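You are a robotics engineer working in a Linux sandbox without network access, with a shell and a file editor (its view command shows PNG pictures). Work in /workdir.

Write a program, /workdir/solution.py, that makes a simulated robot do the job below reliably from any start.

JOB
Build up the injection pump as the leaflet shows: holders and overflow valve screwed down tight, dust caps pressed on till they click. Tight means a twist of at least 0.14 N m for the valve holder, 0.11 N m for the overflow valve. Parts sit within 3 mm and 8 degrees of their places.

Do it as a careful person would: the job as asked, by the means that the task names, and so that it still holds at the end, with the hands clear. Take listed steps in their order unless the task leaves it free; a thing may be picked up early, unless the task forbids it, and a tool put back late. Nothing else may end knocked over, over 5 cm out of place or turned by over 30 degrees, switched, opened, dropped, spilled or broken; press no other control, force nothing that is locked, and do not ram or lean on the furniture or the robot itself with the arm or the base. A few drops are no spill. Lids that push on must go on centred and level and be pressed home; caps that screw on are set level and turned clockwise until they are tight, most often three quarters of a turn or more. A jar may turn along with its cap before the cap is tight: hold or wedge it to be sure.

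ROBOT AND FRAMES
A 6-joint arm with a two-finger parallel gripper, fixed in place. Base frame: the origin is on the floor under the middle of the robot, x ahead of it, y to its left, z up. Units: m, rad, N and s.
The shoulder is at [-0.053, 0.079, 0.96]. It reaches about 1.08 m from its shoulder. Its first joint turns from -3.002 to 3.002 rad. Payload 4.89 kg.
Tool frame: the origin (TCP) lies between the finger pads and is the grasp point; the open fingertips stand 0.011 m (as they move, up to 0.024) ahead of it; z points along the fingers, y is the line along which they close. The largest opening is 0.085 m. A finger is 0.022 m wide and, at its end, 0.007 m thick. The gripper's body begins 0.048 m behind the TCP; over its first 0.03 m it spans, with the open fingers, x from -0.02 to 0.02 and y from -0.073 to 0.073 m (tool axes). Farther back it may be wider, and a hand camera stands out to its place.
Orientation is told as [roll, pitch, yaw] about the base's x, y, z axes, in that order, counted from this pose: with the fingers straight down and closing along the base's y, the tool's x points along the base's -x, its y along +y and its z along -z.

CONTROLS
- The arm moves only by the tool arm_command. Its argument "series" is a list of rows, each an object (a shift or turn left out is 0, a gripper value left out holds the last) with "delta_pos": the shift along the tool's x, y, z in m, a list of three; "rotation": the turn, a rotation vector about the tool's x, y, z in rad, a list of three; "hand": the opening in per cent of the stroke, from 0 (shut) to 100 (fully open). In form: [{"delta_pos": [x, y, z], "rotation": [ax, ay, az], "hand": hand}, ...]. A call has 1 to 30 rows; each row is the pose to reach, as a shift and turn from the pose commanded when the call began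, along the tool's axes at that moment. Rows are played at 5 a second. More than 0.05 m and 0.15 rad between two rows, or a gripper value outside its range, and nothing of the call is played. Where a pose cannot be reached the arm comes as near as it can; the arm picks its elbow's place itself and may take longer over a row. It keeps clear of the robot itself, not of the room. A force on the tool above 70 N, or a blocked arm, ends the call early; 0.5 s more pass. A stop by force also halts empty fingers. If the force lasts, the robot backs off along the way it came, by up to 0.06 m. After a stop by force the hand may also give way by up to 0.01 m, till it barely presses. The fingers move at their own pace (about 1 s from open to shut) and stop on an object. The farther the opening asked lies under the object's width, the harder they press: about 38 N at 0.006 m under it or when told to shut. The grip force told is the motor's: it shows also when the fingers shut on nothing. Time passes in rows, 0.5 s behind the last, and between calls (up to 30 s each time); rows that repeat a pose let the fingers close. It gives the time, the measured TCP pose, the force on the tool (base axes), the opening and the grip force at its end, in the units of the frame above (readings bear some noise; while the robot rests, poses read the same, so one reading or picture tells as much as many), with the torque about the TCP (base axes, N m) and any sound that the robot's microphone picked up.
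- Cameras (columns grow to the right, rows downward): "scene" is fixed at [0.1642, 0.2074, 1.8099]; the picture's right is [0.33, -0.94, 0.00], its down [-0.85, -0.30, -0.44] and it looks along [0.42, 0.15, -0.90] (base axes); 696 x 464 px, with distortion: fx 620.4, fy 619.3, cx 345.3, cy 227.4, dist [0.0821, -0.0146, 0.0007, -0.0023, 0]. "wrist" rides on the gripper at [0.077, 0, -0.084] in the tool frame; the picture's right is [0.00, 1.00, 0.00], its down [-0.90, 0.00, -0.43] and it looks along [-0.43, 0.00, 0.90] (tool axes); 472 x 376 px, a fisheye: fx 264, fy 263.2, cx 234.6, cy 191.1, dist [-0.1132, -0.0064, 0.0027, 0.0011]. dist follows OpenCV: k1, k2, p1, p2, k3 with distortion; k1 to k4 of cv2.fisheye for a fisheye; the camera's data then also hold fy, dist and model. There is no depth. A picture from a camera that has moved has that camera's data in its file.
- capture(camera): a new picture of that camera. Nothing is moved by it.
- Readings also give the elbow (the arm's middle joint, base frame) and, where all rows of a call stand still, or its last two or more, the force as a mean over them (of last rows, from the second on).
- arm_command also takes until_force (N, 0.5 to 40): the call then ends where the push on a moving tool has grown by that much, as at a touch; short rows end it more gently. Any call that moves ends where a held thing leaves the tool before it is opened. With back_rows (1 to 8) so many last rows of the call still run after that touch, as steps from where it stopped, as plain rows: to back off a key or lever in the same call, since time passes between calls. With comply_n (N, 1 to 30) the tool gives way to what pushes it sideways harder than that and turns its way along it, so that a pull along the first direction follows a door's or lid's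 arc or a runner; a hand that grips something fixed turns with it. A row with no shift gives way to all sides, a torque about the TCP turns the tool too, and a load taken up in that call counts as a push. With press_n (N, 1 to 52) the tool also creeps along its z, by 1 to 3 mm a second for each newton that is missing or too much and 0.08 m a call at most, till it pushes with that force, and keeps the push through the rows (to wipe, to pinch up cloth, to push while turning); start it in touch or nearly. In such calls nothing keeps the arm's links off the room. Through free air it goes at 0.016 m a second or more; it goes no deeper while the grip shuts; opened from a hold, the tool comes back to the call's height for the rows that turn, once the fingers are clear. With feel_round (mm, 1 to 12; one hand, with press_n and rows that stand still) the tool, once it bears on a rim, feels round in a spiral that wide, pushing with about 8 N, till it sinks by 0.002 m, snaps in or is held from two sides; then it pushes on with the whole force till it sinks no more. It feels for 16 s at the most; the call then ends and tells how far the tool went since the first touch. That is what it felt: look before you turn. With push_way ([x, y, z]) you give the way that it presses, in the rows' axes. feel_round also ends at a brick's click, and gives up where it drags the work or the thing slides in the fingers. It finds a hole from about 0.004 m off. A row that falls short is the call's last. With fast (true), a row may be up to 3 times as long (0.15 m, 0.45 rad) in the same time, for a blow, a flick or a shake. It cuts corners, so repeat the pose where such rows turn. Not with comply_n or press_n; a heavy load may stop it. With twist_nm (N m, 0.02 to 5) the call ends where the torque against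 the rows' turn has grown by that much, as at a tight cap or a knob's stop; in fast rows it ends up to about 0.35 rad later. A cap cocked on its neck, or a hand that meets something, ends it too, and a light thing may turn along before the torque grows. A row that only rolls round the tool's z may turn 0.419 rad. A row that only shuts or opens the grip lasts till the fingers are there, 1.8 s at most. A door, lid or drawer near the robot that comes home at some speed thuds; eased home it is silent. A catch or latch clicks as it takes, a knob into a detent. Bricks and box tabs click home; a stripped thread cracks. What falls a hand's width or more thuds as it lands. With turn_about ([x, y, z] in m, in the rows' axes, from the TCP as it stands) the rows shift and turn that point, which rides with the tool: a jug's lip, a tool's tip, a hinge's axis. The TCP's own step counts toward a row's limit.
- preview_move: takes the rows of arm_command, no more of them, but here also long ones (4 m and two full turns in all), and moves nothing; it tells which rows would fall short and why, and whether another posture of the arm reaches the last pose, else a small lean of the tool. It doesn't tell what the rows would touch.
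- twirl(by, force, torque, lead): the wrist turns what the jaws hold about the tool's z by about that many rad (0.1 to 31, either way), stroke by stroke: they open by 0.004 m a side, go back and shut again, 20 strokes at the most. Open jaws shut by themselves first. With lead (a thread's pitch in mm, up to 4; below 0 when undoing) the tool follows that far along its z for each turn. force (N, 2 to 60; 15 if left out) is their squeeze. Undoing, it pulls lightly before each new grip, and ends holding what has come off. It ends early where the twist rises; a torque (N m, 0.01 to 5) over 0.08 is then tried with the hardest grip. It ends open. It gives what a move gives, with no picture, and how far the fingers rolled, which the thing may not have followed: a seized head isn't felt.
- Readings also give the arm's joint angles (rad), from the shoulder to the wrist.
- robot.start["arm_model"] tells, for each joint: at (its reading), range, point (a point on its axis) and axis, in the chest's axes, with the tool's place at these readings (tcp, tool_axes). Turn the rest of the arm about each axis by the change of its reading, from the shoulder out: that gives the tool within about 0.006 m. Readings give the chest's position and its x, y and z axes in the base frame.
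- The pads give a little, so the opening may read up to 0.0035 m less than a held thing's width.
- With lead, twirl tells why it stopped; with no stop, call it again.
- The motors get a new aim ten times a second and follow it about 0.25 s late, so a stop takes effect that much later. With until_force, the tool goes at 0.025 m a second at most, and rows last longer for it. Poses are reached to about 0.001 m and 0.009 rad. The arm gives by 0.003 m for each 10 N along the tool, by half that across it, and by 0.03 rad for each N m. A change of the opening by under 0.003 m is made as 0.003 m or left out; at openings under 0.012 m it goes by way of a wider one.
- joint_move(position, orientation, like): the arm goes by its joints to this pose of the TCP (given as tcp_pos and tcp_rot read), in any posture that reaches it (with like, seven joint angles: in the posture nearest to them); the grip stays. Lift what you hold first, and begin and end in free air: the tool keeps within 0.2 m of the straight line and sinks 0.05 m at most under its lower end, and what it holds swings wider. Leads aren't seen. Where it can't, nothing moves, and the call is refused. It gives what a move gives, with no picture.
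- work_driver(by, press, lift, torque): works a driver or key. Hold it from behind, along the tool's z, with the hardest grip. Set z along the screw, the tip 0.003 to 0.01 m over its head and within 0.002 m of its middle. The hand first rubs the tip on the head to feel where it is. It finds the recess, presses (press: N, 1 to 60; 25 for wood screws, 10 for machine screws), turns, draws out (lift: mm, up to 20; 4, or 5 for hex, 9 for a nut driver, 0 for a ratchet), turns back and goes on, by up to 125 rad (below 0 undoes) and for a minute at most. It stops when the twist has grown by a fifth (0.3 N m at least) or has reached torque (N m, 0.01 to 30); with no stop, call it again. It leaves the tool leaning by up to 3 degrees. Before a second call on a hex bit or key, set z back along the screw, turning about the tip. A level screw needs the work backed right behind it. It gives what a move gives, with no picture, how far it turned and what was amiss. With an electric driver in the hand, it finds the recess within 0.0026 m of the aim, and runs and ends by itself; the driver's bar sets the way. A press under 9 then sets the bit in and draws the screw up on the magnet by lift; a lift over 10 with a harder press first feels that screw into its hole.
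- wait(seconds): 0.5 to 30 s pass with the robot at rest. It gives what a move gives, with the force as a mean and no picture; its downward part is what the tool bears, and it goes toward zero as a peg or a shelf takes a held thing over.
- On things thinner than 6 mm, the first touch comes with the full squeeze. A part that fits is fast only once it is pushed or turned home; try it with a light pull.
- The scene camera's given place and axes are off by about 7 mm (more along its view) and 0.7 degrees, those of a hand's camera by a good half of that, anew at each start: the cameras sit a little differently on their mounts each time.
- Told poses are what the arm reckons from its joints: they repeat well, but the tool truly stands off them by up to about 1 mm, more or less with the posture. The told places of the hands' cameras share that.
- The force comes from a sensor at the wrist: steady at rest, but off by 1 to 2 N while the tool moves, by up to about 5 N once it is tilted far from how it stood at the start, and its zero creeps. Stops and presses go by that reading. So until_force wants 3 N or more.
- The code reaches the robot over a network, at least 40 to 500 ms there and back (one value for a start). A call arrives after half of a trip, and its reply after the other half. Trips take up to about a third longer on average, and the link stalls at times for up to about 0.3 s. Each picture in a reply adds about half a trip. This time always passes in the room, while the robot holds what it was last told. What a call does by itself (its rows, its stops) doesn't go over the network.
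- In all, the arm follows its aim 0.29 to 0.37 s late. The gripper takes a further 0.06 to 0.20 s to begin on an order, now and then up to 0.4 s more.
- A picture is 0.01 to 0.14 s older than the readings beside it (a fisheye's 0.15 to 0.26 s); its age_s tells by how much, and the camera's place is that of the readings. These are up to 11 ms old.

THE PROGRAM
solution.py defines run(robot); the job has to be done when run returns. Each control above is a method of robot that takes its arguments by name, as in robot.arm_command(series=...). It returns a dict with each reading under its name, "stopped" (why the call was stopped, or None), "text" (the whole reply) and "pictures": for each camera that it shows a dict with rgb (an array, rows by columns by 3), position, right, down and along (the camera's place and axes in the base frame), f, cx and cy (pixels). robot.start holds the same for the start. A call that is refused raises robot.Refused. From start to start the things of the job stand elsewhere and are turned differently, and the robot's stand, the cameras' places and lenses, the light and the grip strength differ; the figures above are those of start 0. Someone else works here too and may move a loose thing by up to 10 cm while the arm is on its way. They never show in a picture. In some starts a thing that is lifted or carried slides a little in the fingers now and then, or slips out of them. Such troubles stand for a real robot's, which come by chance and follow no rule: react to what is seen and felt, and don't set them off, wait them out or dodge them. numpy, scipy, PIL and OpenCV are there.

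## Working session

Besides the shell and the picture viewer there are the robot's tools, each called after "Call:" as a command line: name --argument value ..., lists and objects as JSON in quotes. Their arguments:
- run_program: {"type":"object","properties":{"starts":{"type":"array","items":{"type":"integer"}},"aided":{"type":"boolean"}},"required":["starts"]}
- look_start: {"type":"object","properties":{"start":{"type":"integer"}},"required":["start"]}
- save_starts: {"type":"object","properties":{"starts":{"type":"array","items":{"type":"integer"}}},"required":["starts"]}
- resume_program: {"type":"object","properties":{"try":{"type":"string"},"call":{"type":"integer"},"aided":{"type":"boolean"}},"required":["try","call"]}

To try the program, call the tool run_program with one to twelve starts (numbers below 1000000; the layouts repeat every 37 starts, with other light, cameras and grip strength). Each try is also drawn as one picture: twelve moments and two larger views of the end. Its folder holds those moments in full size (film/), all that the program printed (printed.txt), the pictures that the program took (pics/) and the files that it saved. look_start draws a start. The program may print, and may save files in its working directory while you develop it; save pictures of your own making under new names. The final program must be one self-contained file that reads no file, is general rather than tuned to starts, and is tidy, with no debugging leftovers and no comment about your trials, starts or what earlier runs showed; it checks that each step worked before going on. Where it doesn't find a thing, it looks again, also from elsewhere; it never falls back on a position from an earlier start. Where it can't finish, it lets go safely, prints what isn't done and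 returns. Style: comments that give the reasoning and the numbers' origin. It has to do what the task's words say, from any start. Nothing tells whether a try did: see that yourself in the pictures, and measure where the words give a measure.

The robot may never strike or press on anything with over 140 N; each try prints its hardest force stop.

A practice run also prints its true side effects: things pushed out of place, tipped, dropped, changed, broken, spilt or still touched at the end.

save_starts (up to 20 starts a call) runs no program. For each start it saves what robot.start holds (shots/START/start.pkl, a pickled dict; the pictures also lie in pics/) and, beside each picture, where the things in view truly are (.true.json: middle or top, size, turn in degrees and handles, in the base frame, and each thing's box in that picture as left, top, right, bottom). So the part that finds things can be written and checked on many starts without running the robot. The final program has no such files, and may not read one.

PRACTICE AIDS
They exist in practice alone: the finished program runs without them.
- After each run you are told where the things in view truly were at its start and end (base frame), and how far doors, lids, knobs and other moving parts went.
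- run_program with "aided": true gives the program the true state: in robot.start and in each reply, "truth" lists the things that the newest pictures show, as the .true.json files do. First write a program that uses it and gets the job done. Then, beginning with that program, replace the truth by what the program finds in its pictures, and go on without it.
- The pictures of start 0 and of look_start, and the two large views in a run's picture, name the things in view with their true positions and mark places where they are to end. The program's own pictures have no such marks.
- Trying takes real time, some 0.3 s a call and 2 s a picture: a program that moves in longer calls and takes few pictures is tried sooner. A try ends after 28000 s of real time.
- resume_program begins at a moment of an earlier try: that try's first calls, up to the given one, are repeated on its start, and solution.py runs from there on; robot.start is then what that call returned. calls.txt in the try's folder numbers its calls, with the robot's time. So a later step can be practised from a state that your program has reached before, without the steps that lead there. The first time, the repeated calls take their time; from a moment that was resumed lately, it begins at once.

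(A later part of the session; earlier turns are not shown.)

View /workdir/v/m.png

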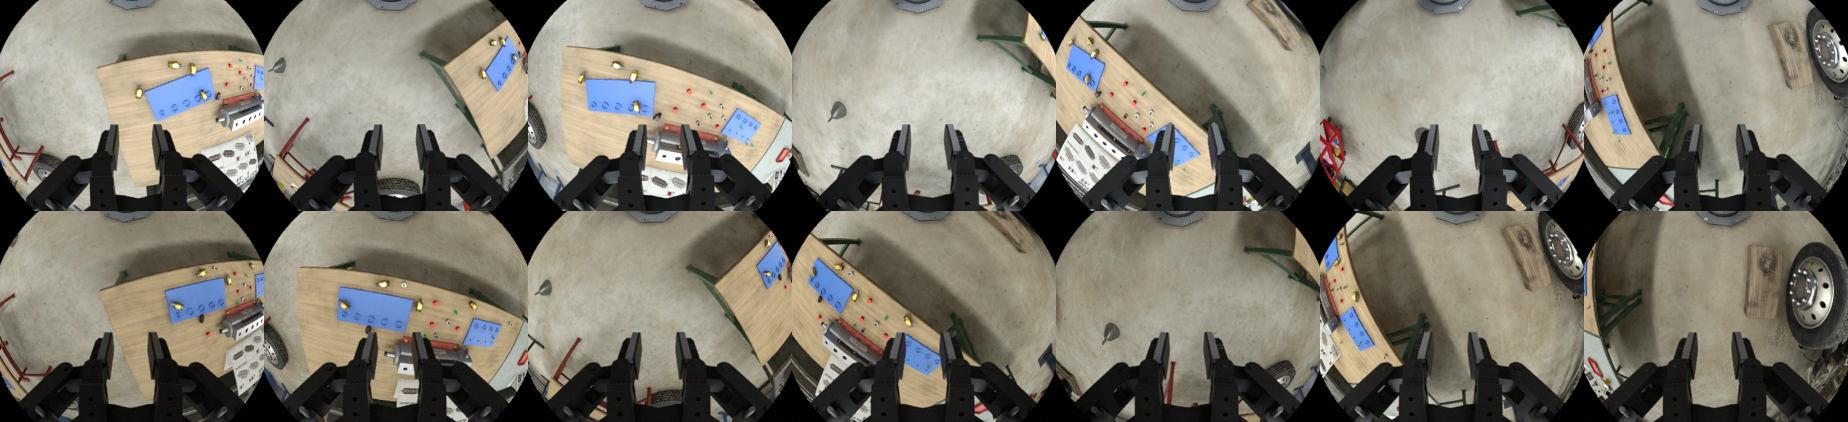

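```bash
cd /workdir && wc -l src/*.py dev/*.py && cat src/s0_head.py src/s1_geometry.py src/s2_arm.py
```

```text
   19 src/s0_head.py
  125 src/s1_geometry.py
  183 src/s2_arm.py
  138 src/s3_things.py
   74 src/s4_view.py
  100 src/s5_pump.py
  375 src/s6_parts.py
  196 src/s7_moves.py
   98 dev/base.py
   34 dev/exp1.py
   76 dev/exp2.py
   25 dev/lib.py
   24 dev/rec.py
   15 dev/t1.py
   21 dev/t10.py
   12 dev/t11.py
   13 dev/t12.py
   11 dev/t13.py
   43 dev/t2.py
   41 dev/t3.py
    9 dev/t4.py
   37 dev/t5.py
   40 dev/t6.py
   41 dev/t7.py
   22 dev/t8.py
   28 dev/t9.py
    9 dev/t9b.py
 1809 total
"""Build up the injection pump: valves, springs, holders, overflow valve, dust caps."""

import functools
import itertools

import cv2
import numpy as np
from scipy.ndimage import map_coordinates, maximum_filter
from scipy.optimize import least_squares
from scipy.spatial import ConvexHull
from scipy.spatial.transform import Rotation

MM = 0.001
DEG = np.pi / 180
EX, EY, UP = np.eye(3)


class Trouble(Exception):
    """A step did not work out; whoever catches it looks again and tries anew."""
# ---------------------------------------------------------------------------------------------
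# Geometry. Poses are 4 x 4 matrices, lengths metres; tables of dimensions are in millimetres.
# ---------------------------------------------------------------------------------------------

def unit(v):
    v = np.asarray(v, float)
    return v / (np.linalg.norm(v, axis=-1, keepdims=True) + 1e-12)


def turn(vector):
    return Rotation.from_rotvec(vector).as_matrix()


def turn_of(matrix):
    return Rotation.from_matrix(matrix).as_rotvec()


def pose(position=(0, 0, 0), rotation=np.eye(3)):
    position, rotation = np.asarray(position, float), np.asarray(rotation, float)
    out = np.zeros(np.broadcast_shapes(position.shape[:-1], rotation.shape[:-2]) + (4, 4))
    out[..., :3, :3], out[..., :3, 3], out[..., 3, 3] = rotation, position, 1
    return out


def inverse(frame):
    back = np.swapaxes(frame[..., :3, :3], -1, -2)
    return pose(-(back @ frame[..., :3, 3:])[..., 0], back)


def moved(frame, points):
    return np.asarray(points, float) @ frame[:3, :3].T + frame[:3, 3]


def shifted(frame, shift):
    return pose(frame[..., :3, 3] + shift, frame[..., :3, :3])


def heading(angle):
    return np.stack([np.cos(angle), np.sin(angle), np.zeros_like(angle)], -1)


def angle_between(a, b):
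    return np.arccos(np.clip(np.sum(unit(a) * unit(b), -1), -1, 1))


def gap_between(a, b):
    """Distance and angle between two poses."""
    return (np.linalg.norm(a[:3, 3] - b[:3, 3]),
            np.linalg.norm(turn_of(a[:3, :3].T @ b[:3, :3])))


def line(start, end, step=0.04, step_turn=0.13):
    """Poses along the straight way from start (left out) to end."""
    distance, angle = gap_between(start, end)
    count = max(1, int(np.ceil(max(distance / step, angle / step_turn))))
    share = np.arange(1, count + 1)[:, None] / count
    swing = turn_of(start[:3, :3].T @ end[:3, :3])
    return pose(start[:3, 3] + share * (end[:3, 3] - start[:3, 3]),
                start[:3, :3] @ turn(share * swing))


def climb(score, start, steps, halvings=4):
    """Go uphill from start, one number at a time, in ever shorter steps."""
    best = np.array(start, float)
    top = score(best)
    for size in 0.5 ** np.arange(halvings + 1):
        for _ in range(12):
            before = top
            for step in np.diag(steps)[np.flatnonzero(steps)] * size:
                for trial in (best + step, best - step):
                    value = score(trial)
                    if value > top:
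                        best, top = trial, value
                        break
            if top == before:
                break
    return best, top


def box_points(x0, x1, y0, y1, z0, z1, step):
    """Points on the faces of a box that is given in millimetres."""
    ticks = [np.linspace(a, b, int(np.ceil((b - a) / step)) + 1)
             for a, b in ((x0, x1), (y0, y1), (z0, z1))]
    grid = np.stack(np.meshgrid(*ticks), -1).reshape(-1, 3)
    outer = np.isclose(grid, [x0, y0, z0]) | np.isclose(grid, [x1, y1, z1])
    return grid[outer.any(1)] * MM


class Solid:
    """Boxes (x0, x1, y0, y1, z0, z1) and rods along z (z0, z1, width, sides) at a pose.

    A rod with 6 sides is a hexagon whose width is across its flats, one of which faces x.
    """

    def __init__(self, frame, boxes=(), rods=()):
        self.frame = frame
        self.boxes = np.reshape(boxes, (-1, 3, 2)) * MM
        self.rods = [(z0 * MM, z1 * MM, width * MM / 2, sides) for z0, z1, width, sides in rods]

    def distance(self, points):
        """How far each point is from the solid; below zero inside it."""
        local = (points - self.frame[:3, 3]) @ self.frame[:3, :3]
        x, y, z = np.moveaxis(local, -1, 0)
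        excesses = [[np.maximum(low - c, c - high) for c, (low, high) in zip((x, y, z), box)]
                    for box in self.boxes]
        for z0, z1, radius, sides in self.rods:
            out = np.maximum(abs(x), abs(x) / 2 + abs(y) * 0.866) if sides else np.hypot(x, y)
            excesses.append([out - radius, np.maximum(z0 - z, z - z1)])
        best = np.full(x.shape, np.inf)
        for excess in map(np.array, excesses):
            outside = np.sqrt((np.maximum(excess, 0) ** 2).sum(0))
            best = np.minimum(best, outside + np.minimum(excess.max(0), 0))
        return best

    def reach(self, eye, rays, skin=0.0):
        """How far each ray runs from the eye till it meets one of the boxes; inf if never."""
        start = moved(inverse(self.frame), eye)
        pace = 1 / (np.moveaxis(rays @ self.frame[:3, :3], -1, 0) + 1e-12).astype(np.float32)
        best = np.full(rays.shape[:-1], np.inf, np.float32)
        for box in self.boxes + [-skin, skin] - start[:, None]:
            slabs = [(p * np.float32(low), p * np.float32(high)) for p, (low, high) in zip(pace, box)]
            enter = np.maximum.reduce([np.minimum(*slab) for slab in slabs])
            leave = np.minimum.reduce([np.maximum(*slab) for slab in slabs])
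            best = np.where((enter < leave) & (leave > 0), np.minimum(best, enter), best)
        return best
# ---------------------------------------------------------------------------------------------
# The robot: its shape, its reach and its moves.
# ---------------------------------------------------------------------------------------------

STROKE = 0.085
TOOL_DOWN = np.diag([-1.0, 1.0, -1.0])          # the tool's axes at roll, pitch and yaw zero
# The hand camera as the robot reports it: 25.5 degrees towards the fingers.
CAMERA_MOUNT = pose([0.0777, -0.0006, -0.0853],
                    turn(-25.5 * DEG * EY) @ turn(90 * DEG * UP))


def fingertip(opening):
    """How far the fingertips stand ahead of the TCP: they swing on links of 57 mm."""
    return -0.033 + np.sqrt(0.057 ** 2 - (opening / 2 - 0.006) ** 2)


def finger_boxes(opening):
    """One finger in the tool frame (mm), as measured in the hand camera's pictures."""
    tip, face = fingertip(opening) / MM, opening / 2 / MM
    return [(-11, 11, face, face + 7, tip - 10, tip),
            (-11, 11, face, face + 12.5, tip - 42, tip - 10),
            (-19.5, 19.5, face, face + 16, -60, tip - 42),
            (-14, 14, face + 16, face + 33, -60, tip - 44)]


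def hand_points(opening):
    """Points on the fingertips, and on the rest of the hand with its camera (tool frame)."""
    tip, shank, knuckle, link = finger_boxes(opening)
    wide = max(66, link[3])
    along = np.linspace(0, 1, 6)[:, None] * MM
    lever = [np.array([x, link[3], link[5]]) * (MM - along) + np.array([x, wide, -60]) * along
             for x in (-14, 0, 14)]
    tips = np.vstack([box_points(*tip, 2.8), box_points(*shank, 4.5)])
    side = np.vstack([box_points(*knuckle, 8), box_points(*link, 9), *lever])
    ring = heading(np.arange(16) * np.pi / 8) * 0.041
    body = [box_points(-20, 20, -wide, wide, -95, -58, 14),
            box_points(-20, 20, -25, 25, -58, -48, 14),
            *[ring + z * UP for z in np.arange(-0.2, -0.075, 0.02)],
            box_points(-62, -36, -22, 22, -135, -88, 14),              # the cable box
            box_points(40, 80, -6, 6, -134, -116, 12),                 # the camera's stalk
            moved(CAMERA_MOUNT, box_points(-16, 16, -16, 16, -36, 0, 9))]
    mirror = np.array([1, -1, 1])
    return np.vstack([tips, tips * mirror]), np.vstack([side, side * mirror, *body])


def hand_solid(tool, opening):
    """What of the hand can stand in its own camera's view."""
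    one = finger_boxes(opening) + [(-20, 20, 0, 76, -95, fingertip(opening) / MM - 58)]
    other = [(x0, x1, -y1, -y0, z0, z1) for x0, x1, y0, y1, z0, z1 in one]
    return Solid(tool, one + other)


class Kinematics:
    """Closed-form kinematics of the six-joint arm, elbow up, from the robot's own model."""

    def __init__(self, start):
        model = start["arm_model"]
        points = np.array(model["point"]) + start["chest position"]
        side, last = np.array(model["axis"])[[1, 6]]
        wrist = points[6] + last * ((points[5] - points[6]) @ last)

        def length(a, b):
            return np.linalg.norm(a - b - side * ((a - b) @ side))

        self.base = np.array([*points[0, :2], points[1, 2]])
        self.offset = (wrist - self.base) @ side
        self.upper, self.fore = length(points[3], points[1]), length(points[4], points[3])
        self.knuckle = length(wrist, points[4])
        self.tool = np.linalg.norm(np.array(model["tcp"]) + start["chest position"] - wrist)
        # Keep off the joints' ends, off the stretched elbow and off the wrist's dead point.
        self.limits = np.array(model["range"])[[0, 1, 3, 4, 5, 6]] + [0.08, -0.08]
        self.limits[2, 0], self.limits[4] = 0.3, (0.35, np.pi - 0.35)

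    def joints(self, tools):
        """Joint angles for tool poses; NaN where a pose is out of reach."""
        z, y = tools[..., :3, 2], tools[..., :3, 1]
        wrist = tools[..., :3, 3] - self.tool * z - self.base
        with np.errstate(invalid="ignore"):
            q1 = (np.arctan2(wrist[..., 1], wrist[..., 0])
                  - np.arcsin(self.offset / np.hypot(wrist[..., 0], wrist[..., 1])))
            out, side = heading(q1), heading(q1 + np.pi / 2)
            link = unit(np.cross(z, side))
            end = wrist - self.knuckle * link
            reach, height = np.sum(end * out, -1), end[..., 2]
            q3 = np.arccos((reach ** 2 + height ** 2 - self.upper ** 2 - self.fore ** 2)
                           / (2 * self.upper * self.fore))
            q2 = np.arctan2(reach, height) - np.arctan2(self.fore * np.sin(q3),
                                                        self.upper + self.fore * np.cos(q3))
            q4 = q2 + q3 + np.pi / 2 - np.arctan2(np.sum(link * out, -1), link[..., 2])
            q6 = np.arctan2(np.sum(np.cross(side, y) * z, -1), np.sum(side * y, -1))
            return np.stack([q1, q2, q3, q4, angle_between(z, side), q6], -1)

    def allowed(self, joints, slack=0.0):
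        low, high = self.limits.T
        return np.all((joints > low - slack) & (joints < high + slack), -1)

    def links(self, joints):
        """The elbow, the forearm's end, the wrist's centre and the tool pose."""
        q1, q2, q3, q4, q5, q6 = np.moveaxis(joints[..., None], -2, 0)
        out, side = heading(q1[..., 0]), heading(q1[..., 0] + np.pi / 2)

        def leaning(angle):
            return np.sin(angle) * out + np.cos(angle) * UP

        elbow = self.base + self.upper * leaning(q2)
        end = elbow + self.fore * leaning(q2 + q3)
        link = leaning(q2 + q3 - q4 + np.pi / 2)
        wrist = end + self.offset * side + self.knuckle * link
        z = np.cos(q5) * side + np.sin(q5) * np.cross(side, link)
        y = np.cos(q6) * np.cross(link, z) + np.sin(q6) * link
        return elbow, end, wrist, pose(wrist + self.tool * z,
                                       np.stack([np.cross(y, z), y, z], -1))

    def balls(self, joints):
        """Centres of balls of 60 mm radius that cover the forearm and the wrist joints."""
        elbow, end, wrist, _ = self.links(joints)
        corner = end + self.offset * heading(joints[0] + np.pi / 2)
        return np.vstack([np.linspace(elbow, end, 8), np.linspace(end, corner, 3)[1:],
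                          np.linspace(corner, wrist, 3)[1:]])


class Arm:
    """Plays paths on the robot and keeps its last readings."""

    def __init__(self, robot):
        self.robot = robot
        self.kinematics = Kinematics(robot.start)
        self.take(robot.start)

    def take(self, reply):
        self.reply = reply
        self.tool = pose(reply["tcp_pos"],
                         Rotation.from_euler("xyz", reply["tcp_rot"]).as_matrix() @ TOOL_DOWN)
        self.opening = reply["opening"]
        self.force = np.array(reply.get("mean force", reply["contact_force"]))
        return reply

    def play(self, path, opening=None, **options):
        """Go through the poses; returns why the move was stopped, or None.

        Rows count from the measured pose, so a short move also takes out what the last one
        fell short by.
        """
        path = list(path)
        while path:
            steps = inverse(self.tool) @ np.array(path[:30])
            swings = turn_of(steps[:, :3, :3])
            # A rotation vector flips at half a turn, so one call stays well under that.
            count = max(1, int(np.cumprod(np.linalg.norm(swings, axis=1) < 2.8).sum()))
            rows = [{"delta_pos": step[:3, 3].tolist(), "rotation": swing.tolist()}
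                    for step, swing in zip(steps[:count], swings)]
            if opening is not None:
                rows[0]["hand"] = float(np.clip(100 * opening / STROKE, 0, 100))
            try:
                reply = self.take(self.robot.arm_command(series=rows, **options))
            except self.robot.Refused as refusal:
                raise Trouble(f"a move was refused: {refusal}") from None
            if reply["stopped"]:
                return reply["stopped"]
            path = path[count:]
            if path:
                path = list(line(self.tool, path[0])) + path[1:]
        return None

    def go(self, goal, step=0.04, **options):
        return self.play(line(self.tool, goal, step), **options)

    def settle(self, goal, within=0.25 * MM, tries=5):
        """Correct the pose till the reading agrees with the goal. The joints stick and then
        jump by some tenths of a millimetre, so only a share of a small error is asked for."""
        for _ in range(tries):
            error = goal[:3, 3] - self.tool[:3, 3]
            distance, angle = gap_between(self.tool, goal)
            if np.hypot(*error[:2]) < within and abs(error[2]) < 0.5 * MM and angle < 0.012:
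                break
            aim = goal if angle > 0.006 else pose(goal[:3, 3], self.tool[:3, :3])
            self.go(shifted(aim, -0.25 * error) if distance < MM else aim)

    def set_fingers(self, opening):
        self.play([self.tool], opening=opening)

    def picture(self):
        return self.robot.capture(camera="wrist")["pictures"]["wrist"]
```

```bash
cd /workdir && cat src/s3_things.py src/s4_view.py src/s5_pump.py
```

```text
# ---------------------------------------------------------------------------------------------
# The things of the job, measured in calibrated close-ups.
# ---------------------------------------------------------------------------------------------

# The pump's frame lies on the bench under the middle of the four big ports: x points to the
# drive shaft, y to the back.
PUMP_TOP = 118 * MM
PORT_X = np.array([-72, -24, 24, 72, 122]) * MM
PORT_RADIUS = np.array([11.1, 11.1, 11.1, 11.1, 8.1]) * MM
FOOT_PLATE = (-110, 137, -61, 61, 0, 8)
PUMP_BRASS = [(-160, -128, -64, -44, 22, 82),        # the governor's lever, and the four bolts
              *[(x - 7, x + 7, y - 7, y + 7, 8, 13) for x in (-102, 127) for y in (-49, 49)]]
PUMP_STEEL = [(-100, 145, -26, 26, 78, 118),         # head with the ports
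              (-88, 92, -34, -26, 75, 101),          # side cover
              (-100, 141, -37, 37, 8, 78),           # cam housing
              (-162, -98, -44, 44, 12, 112),         # governor
              (141, 153, -42, 42, 24, 72),           # round flange, as a cross of two boxes
              (141, 153, -30, 30, 6, 90),
              (153, 197, -11, 11, 37, 59)]           # drive shaft
PUMP_BOXES = [FOOT_PLATE, *PUMP_BRASS, *PUMP_STEEL]

# The two blue boards: the plate, then its rings and pegs.
BOARDS = [[(-105, 105, -65, 65, 0, 10),
           *[(x - 11, x + 11, -46, -24, 10, 16) for x in (-75, -25, 25, 75)],
           *[(x - 3, x + 3, 32, 38, 10, 18) for x in (-75, -25, 25, 75)]],
          [(-130, 130, -65, 65, 0, 10),
           *[(x - 13, x + 13, 22, 48, 10, 16) for x in (-100, -50, 0, 50, 100)]]]

# The leaflet is an A3 sheet on a stand; the box takes in the stand behind it.
LEAFLET_BOX, LEAFLET_LEAN = (-210, 210, 0, 150, 0, 297), 26 * DEG

# The parts from foot to top: (from, to, width, sides, surface). End faces have no length.
PROFILES = {
    "holder": [(0, 0, 15, 0, "black"), (0, 11, 20, 0, "brass"), (11, 29, 24, 6, "brass"),
               (29, 34, 19, 0, "brass"), (34, 46, 11, 0, "steel")],
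    "cap": [(0, 17, 17, 0, "red")],
    "spring": [(0, 21, 10.5, 0, "green")],
    "overflow": [(0, 10, 13.5, 0, "black"), (10, 11.5, 19.5, 0, "mirror"),
                 (11.5, 33, 19, 6, "black"), (33, 38, 11, 0, "steel")],
    "valve": [(0, 16, 14.8, 0, "mirror"), (16, 16, 14.8, 0, "steel"), (16, 30, 6.6, 0, "black")],
}


@functools.cache
def rims_of(kind):
    """Points on both rims of each section of a part, in the part's frame."""
    rims = []
    for z0, z1, width, sides, _ in PROFILES[kind]:
        ring = (heading((np.arange(18) // 3 + 0.5) * np.pi / 3) / 0.866 if sides
                else heading(np.arange(18) * np.pi / 9))
        rims.append([ring * width / 2 + z * UP for z in (z0, z1)])
    return np.reshape(rims, (-1, 36, 3)) * MM


class Part(Solid):
    """A loose part. Its frame lies in the middle of its foot, with z towards its top."""

    def __init__(self, kind, frame):
        super().__init__(frame, rods=[section[:4] for section in PROFILES[kind]])
        self.kind, self.length = kind, PROFILES[kind][-1][1] * MM
        self.axis, self.middle = frame[:3, 2], moved(frame, self.length / 2 * UP)
        self.score = self.likeness = 0.0

    def points(self):
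        return moved(self.frame, rims_of(self.kind).reshape(-1, 3))


class Bench:
    """What is known to stand on the bench, and how far the robot keeps from it."""

    def __init__(self, kinematics):
        self.kinematics = kinematics
        self.height = 0.74               # a usual bench; measured once the pump is found
        self.top = None
        self.wood = None
        self.pump = None
        self.leaflet = None
        self.boards = []
        self.parts = []
        self.hands = {}

    def port(self, index):
        return moved(self.pump.frame, [PORT_X[index], 0, PUMP_TOP])

    def fixtures(self):
        return [s for s in (self.pump, self.leaflet, *self.boards) if s is not None]

    def levels_near(self, place, radius):
        """The heights of the tops that a part near this place may rest on."""
        if place[2] > self.height + PUMP_TOP:
            return [self.height + PUMP_TOP]
        tops = [Solid(solid.frame, solid.boxes[:1] / MM) for solid in (self.pump, *self.boards)]
        return [self.height, *{self.height + top.boxes[0, 2, 1] for top in tops
                               if top.distance(place) < radius}]

    def likelihood(self, part):
        """A part neither floats nor sinks into things, and it is seldom tilted."""
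        points = np.vstack([part.points(), np.linspace(*part.points().reshape(-1, 2, 18, 3)
                                                       .swapaxes(0, 1), 4)[1:3].reshape(-1, 3)])
        prop = min(solid.distance(points).min() for solid in (self.pump, *self.boards))
        gap = min(prop, points[:, 2].min() - self.height)
        upright = abs(part.axis[2])
        tilted = 0.001 < upright < 0.99999 or 0.001 < abs(part.frame[2, 1]) * (upright < 0.5)
        return (1 - min(0.3, max(0, abs(gap) - 2.5 * MM) / 0.02)) * (
            1 if not tilted else 0.96 if prop < 4 * MM else 0.85)

    def room(self, points, skip=(), most=0.05):
        """The least distance of the points from anything but the skipped things."""
        least = min(most, points[:, 2].min() - self.height)
        low, high = points.min(0) - most, points.max(0) + most
        for thing in self.fixtures() + self.parts:
            if any(thing is other for other in skip):
                continue
            near = points
            if thing.rods:
                middle = thing.frame[:3, 3]
                if np.any(middle < low - 0.05) or np.any(middle > high + 0.05):
                    continue
                near = points[np.abs(points - middle).max(1) < most + 0.05]
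            if len(near):
                least = min(least, thing.distance(near).min())
        return least

    def hand_room(self, tool, opening, skip=(), load=None):
        """Room round the fingertips (with what they carry), and round the rest of the robot."""
        joints = self.kinematics.joints(tool)
        if not self.kinematics.allowed(joints, slack=0.05):
            return -1.0, -1.0
        size = round(opening / MM)
        if size not in self.hands:
            self.hands[size] = hand_points(size * MM)
        tips, body = (moved(tool, points) for points in self.hands[size])
        if load is not None:
            tips = np.vstack([tips, moved(tool, load)])
        balls = self.kinematics.balls(joints)
        own = np.linalg.norm(body[::5, None] - balls[:8], axis=-1).min() - 0.06
        return (self.room(tips, skip),
                min(self.room(body), self.room(balls, most=0.11) - 0.06, own))
# ---------------------------------------------------------------------------------------------
# Pictures.
# ---------------------------------------------------------------------------------------------

class View:
    """One picture of the hand camera, with the camera's calibrated pose."""

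    def __init__(self, picture, opening, correction):
        self.rgb, self.opening = picture["rgb"], opening
        self.focal = np.array([picture["f"], picture["fy"]])
        self.centre = np.array([picture["cx"], picture["cy"]])
        self.lens = np.array(picture["dist"], float)
        axes = np.array([picture["right"], picture["down"], picture["along"]]).T
        self.told = pose(picture["position"], Rotation.from_matrix(axes).as_matrix())
        self.tool = self.told @ inverse(CAMERA_MOUNT)
        self.light = ((self.rgb / 255.0) ** 2.2).astype(np.float32)      # undo the gamma
        self.correct(correction)

    def correct(self, correction):
        self.frame = self.told @ pose(correction[:3], turn(correction[3:]))
        self.eye = self.frame[:3, 3]

    def project(self, points):
        local = (points - self.eye) @ self.frame[:3, :3]
        aside = np.hypot(local[..., 0], local[..., 1]) + 1e-12
        angle = np.arctan2(aside, local[..., 2])
        limited = np.minimum(angle, 1.3)                 # the lens's formula folds back beyond
        bent = angle * np.polyval([*self.lens[::-1], 1], limited ** 2)
        return local[..., :2] * (bent / aside)[..., None] * self.focal + self.centre

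    def rays(self, pixels):
        flat = (np.asarray(pixels, float) - self.centre) / self.focal
        bent = np.linalg.norm(flat, axis=-1) + 1e-12
        angle = bent
        for _ in range(6):
            angle = bent / np.polyval([*self.lens[::-1], 1], np.minimum(angle, 1.3) ** 2)
        local = np.concatenate([flat * (np.sin(angle) / bent)[..., None],
                                np.cos(angle)[..., None]], -1)
        return local @ self.frame[:3, :3].T

    def on_level(self, pixels, height):
        rays = self.rays(pixels)
        return self.eye + rays * (height - self.eye[2]) / np.minimum(rays[..., 2:], -1e-3)

    def shows(self, pixels):
        """Inside the picture and inside the lens's circle of about 245 px."""
        size = np.array(self.rgb.shape[1::-1])
        return (np.all((pixels > 3) & (pixels < size - 4), -1)
                & (np.linalg.norm(pixels - self.centre, axis=-1) < 232))

    def hidden(self, points, solids, skin=0.0):
        """Which of the points lie behind the hand or one of the solids."""
        toward = self.eye - points
        share = np.linspace(0, 1, 50)[1:-1, None] ** 2           # short steps near the points
        steps = points[:, None] + toward[:, None] * share
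        out = np.zeros(len(points), bool)
        for solid in solids:
            out |= solid.distance(steps).min(1) < skin
        steps = self.eye - unit(toward)[:, None] * np.arange(0.06, 0.15, 0.003)[:, None]
        nearer = np.linalg.norm(steps - self.eye, axis=-1) < np.linalg.norm(toward, axis=-1)[:, None]
        inside = hand_solid(self.tool, self.opening).distance(steps) < max(skin, 1.5 * MM)
        return out | np.any(inside & nearer, 1)


def sample(image, pixels, order=1):
    return map_coordinates(image, [pixels[..., 1], pixels[..., 0]], order=order, mode="nearest")


def peak_of(curves):
    """Where each row has its greatest value, between the samples, and that value."""
    rows = np.arange(len(curves))
    at = np.clip(curves.argmax(1), 1, curves.shape[1] - 2)
    before, top, after = curves[rows, at - 1], curves[rows, at], curves[rows, at + 1]
    return at + np.clip((before - after) / (2 * (before - 2 * top + after) - 1e-12), -1, 1), top
# ---------------------------------------------------------------------------------------------
# Finding the pump, and calibrating the hand camera on its five ports.
# ---------------------------------------------------------------------------------------------

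def spot_pump(view, bench_height):
    """A rough pose of the pump from a row of five dark spots in a plain grey face, or None."""
    cell, level = 2 * MM, bench_height + PUMP_TOP
    ticks = np.arange(-0.45, 0.45, cell)
    grid = np.stack([*np.meshgrid(view.eye[0] + ticks, view.eye[1] + ticks),
                     np.full((len(ticks),) * 2, level)], -1)
    pixels = view.project(grid).astype(np.float32)
    seen = np.log(cv2.remap(view.light, pixels, None, cv2.INTER_LINEAR) + 0.01)
    grey = seen.mean(2)
    radius = np.hypot(*np.meshgrid(*[np.arange(-11, 12)] * 2)) * cell / MM

    def mean_over(image, mask):
        return cv2.filter2D(image, -1, (mask / mask.sum()).astype(np.float32))

    ring = (radius > 14) & (radius < 21)
    around = mean_over(grey, ring)
    uneven = np.sqrt(np.maximum(mean_over(grey ** 2, ring) - around ** 2, 0))
    coloured = np.abs(mean_over(seen[..., 0] - seen[..., 2], ring))
    dark = (around - mean_over(grey, radius < 7.5) - uneven - 0.5 * coloured) * view.shows(pixels)
    spread = maximum_filter(dark, 5)
    spots = np.argwhere((dark == maximum_filter(dark, 9)) & (dark > 0.05))
    spots = spots[np.argsort(-dark[tuple(spots.T)])[:60]]
    span, shares = PORT_X[-1] - PORT_X[0], (PORT_X - PORT_X[0]) / np.ptp(PORT_X)
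    best, found = 0.15, None
    for first, last in itertools.permutations(spots, 2):
        scale = span / (np.linalg.norm(last - first) * cell)
        if 0.8 < scale < 1.25:
            row = np.rint(first + shares[:, None] * (last - first)).astype(int)
            between = (row[1:] + row[:-1]) // 2
            score = spread[tuple(row.T)].min() - max(0, dark[tuple(between.T)].max())
            if score > best:
                # The row's apparent length tells how far from the camera it really is.
                best = score
                found = view.eye + (grid[tuple(row[[0, -1]].T)] - view.eye) * scale
    if found is None:
        return None
    along = unit(found[1] - found[0])
    return pose(found[0] - PORT_X[0] * along - PUMP_TOP * UP, turn(np.arctan2(*along[1::-1]) * UP))


def port_rims(pump, wider=0.0):
    ring = heading(np.arange(32) * np.pi / 16)
    return moved(pump, np.vstack([[x, 0, PUMP_TOP] + ring * (radius + wider)
                                  for x, radius in zip(PORT_X, PORT_RADIUS)]))


def match_rims(view, pump, roam):
    """Where the ports' rims really are in a picture: which rim points were found, their pixels,
    the outward directions there, and how well the five rims agree with the picture."""
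    rims = port_rims(pump)
    pixels = view.project(rims)
    loops = pixels.reshape(5, -1, 2)
    along = unit(np.roll(loops, -1, 1) - np.roll(loops, 1, 1)).reshape(-1, 2)
    outward = along[:, ::-1] * [1, -1]
    outward *= np.sign(np.sum(outward * (view.project(port_rims(pump, MM)) - pixels), 1))[:, None]
    usable = view.shows(pixels) & ~view.hidden(rims, [], skin=5 * MM)
    pixels, outward = pixels[usable], outward[usable]
    grey = view.light.mean(2)
    soft = np.log(cv2.GaussianBlur(grey, (0, 0), 1.2) + 0.02)
    shifts = np.array(list(itertools.product(range(-roam, roam + 1), repeat=2)))[:, None]
    rise = (sample(soft, pixels + shifts + 1.5 * outward)
            - sample(soft, pixels + shifts - 1.5 * outward))
    agreement = np.clip(rise, -0.4, 0.4).mean(1) / 0.4
    pixels = pixels + shifts[agreement.argmax()]
    steps = np.arange(-4, 4.01, 0.25)
    profile = sample(grey, pixels[:, None] + outward[:, None] * steps[:, None], order=3)
    at, rise = peak_of(profile[:, 8:] - profile[:, :-8])
    pixels = pixels + outward * (steps[4] + at * 0.25)[:, None]
    sharp = rise > 0.15 * profile.max(1)
    return np.flatnonzero(usable)[sharp], pixels[sharp], outward[sharp], agreement.max()


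def calibrate(views, pump, correction):
    """Fit the camera's error on its mount and the pump's pose to the rims in all the views.

    Returns both and the median miss in pixels.
    """
    def pump_at(x):
        return pose(pump[:3, 3] + x[6:9], turn(x[9] * UP) @ pump[:3, :3])

    def misses(x):
        rims, out = port_rims(pump_at(x)), []
        for view, (which, pixels, outward, _) in zip(views, matches):
            view.correct(x[:6])
            # x[10]: the bright face bleeds into the dark ports by a part of a pixel.
            out.append(np.sum((view.project(rims[which]) - pixels) * outward, 1) - x[10] / MM)
        # The mount is told to be off by some 4 mm and 0.4 degrees.
        return np.concatenate([*out, x[:3] / (4 * MM), x[3:6] / (0.4 * DEG)])

    x = np.r_[correction, np.zeros(5)]
    for roam in (16, 4, 0, 0):
        for view in views:
            view.correct(x[:6])
        matches = [match_rims(view, pump_at(x), roam) for view in views]
        x = least_squares(misses, x, loss="soft_l1", f_scale=0.3, x_scale=MM).x
    return x[:6], pump_at(x), np.median(np.abs(misses(x)))
```

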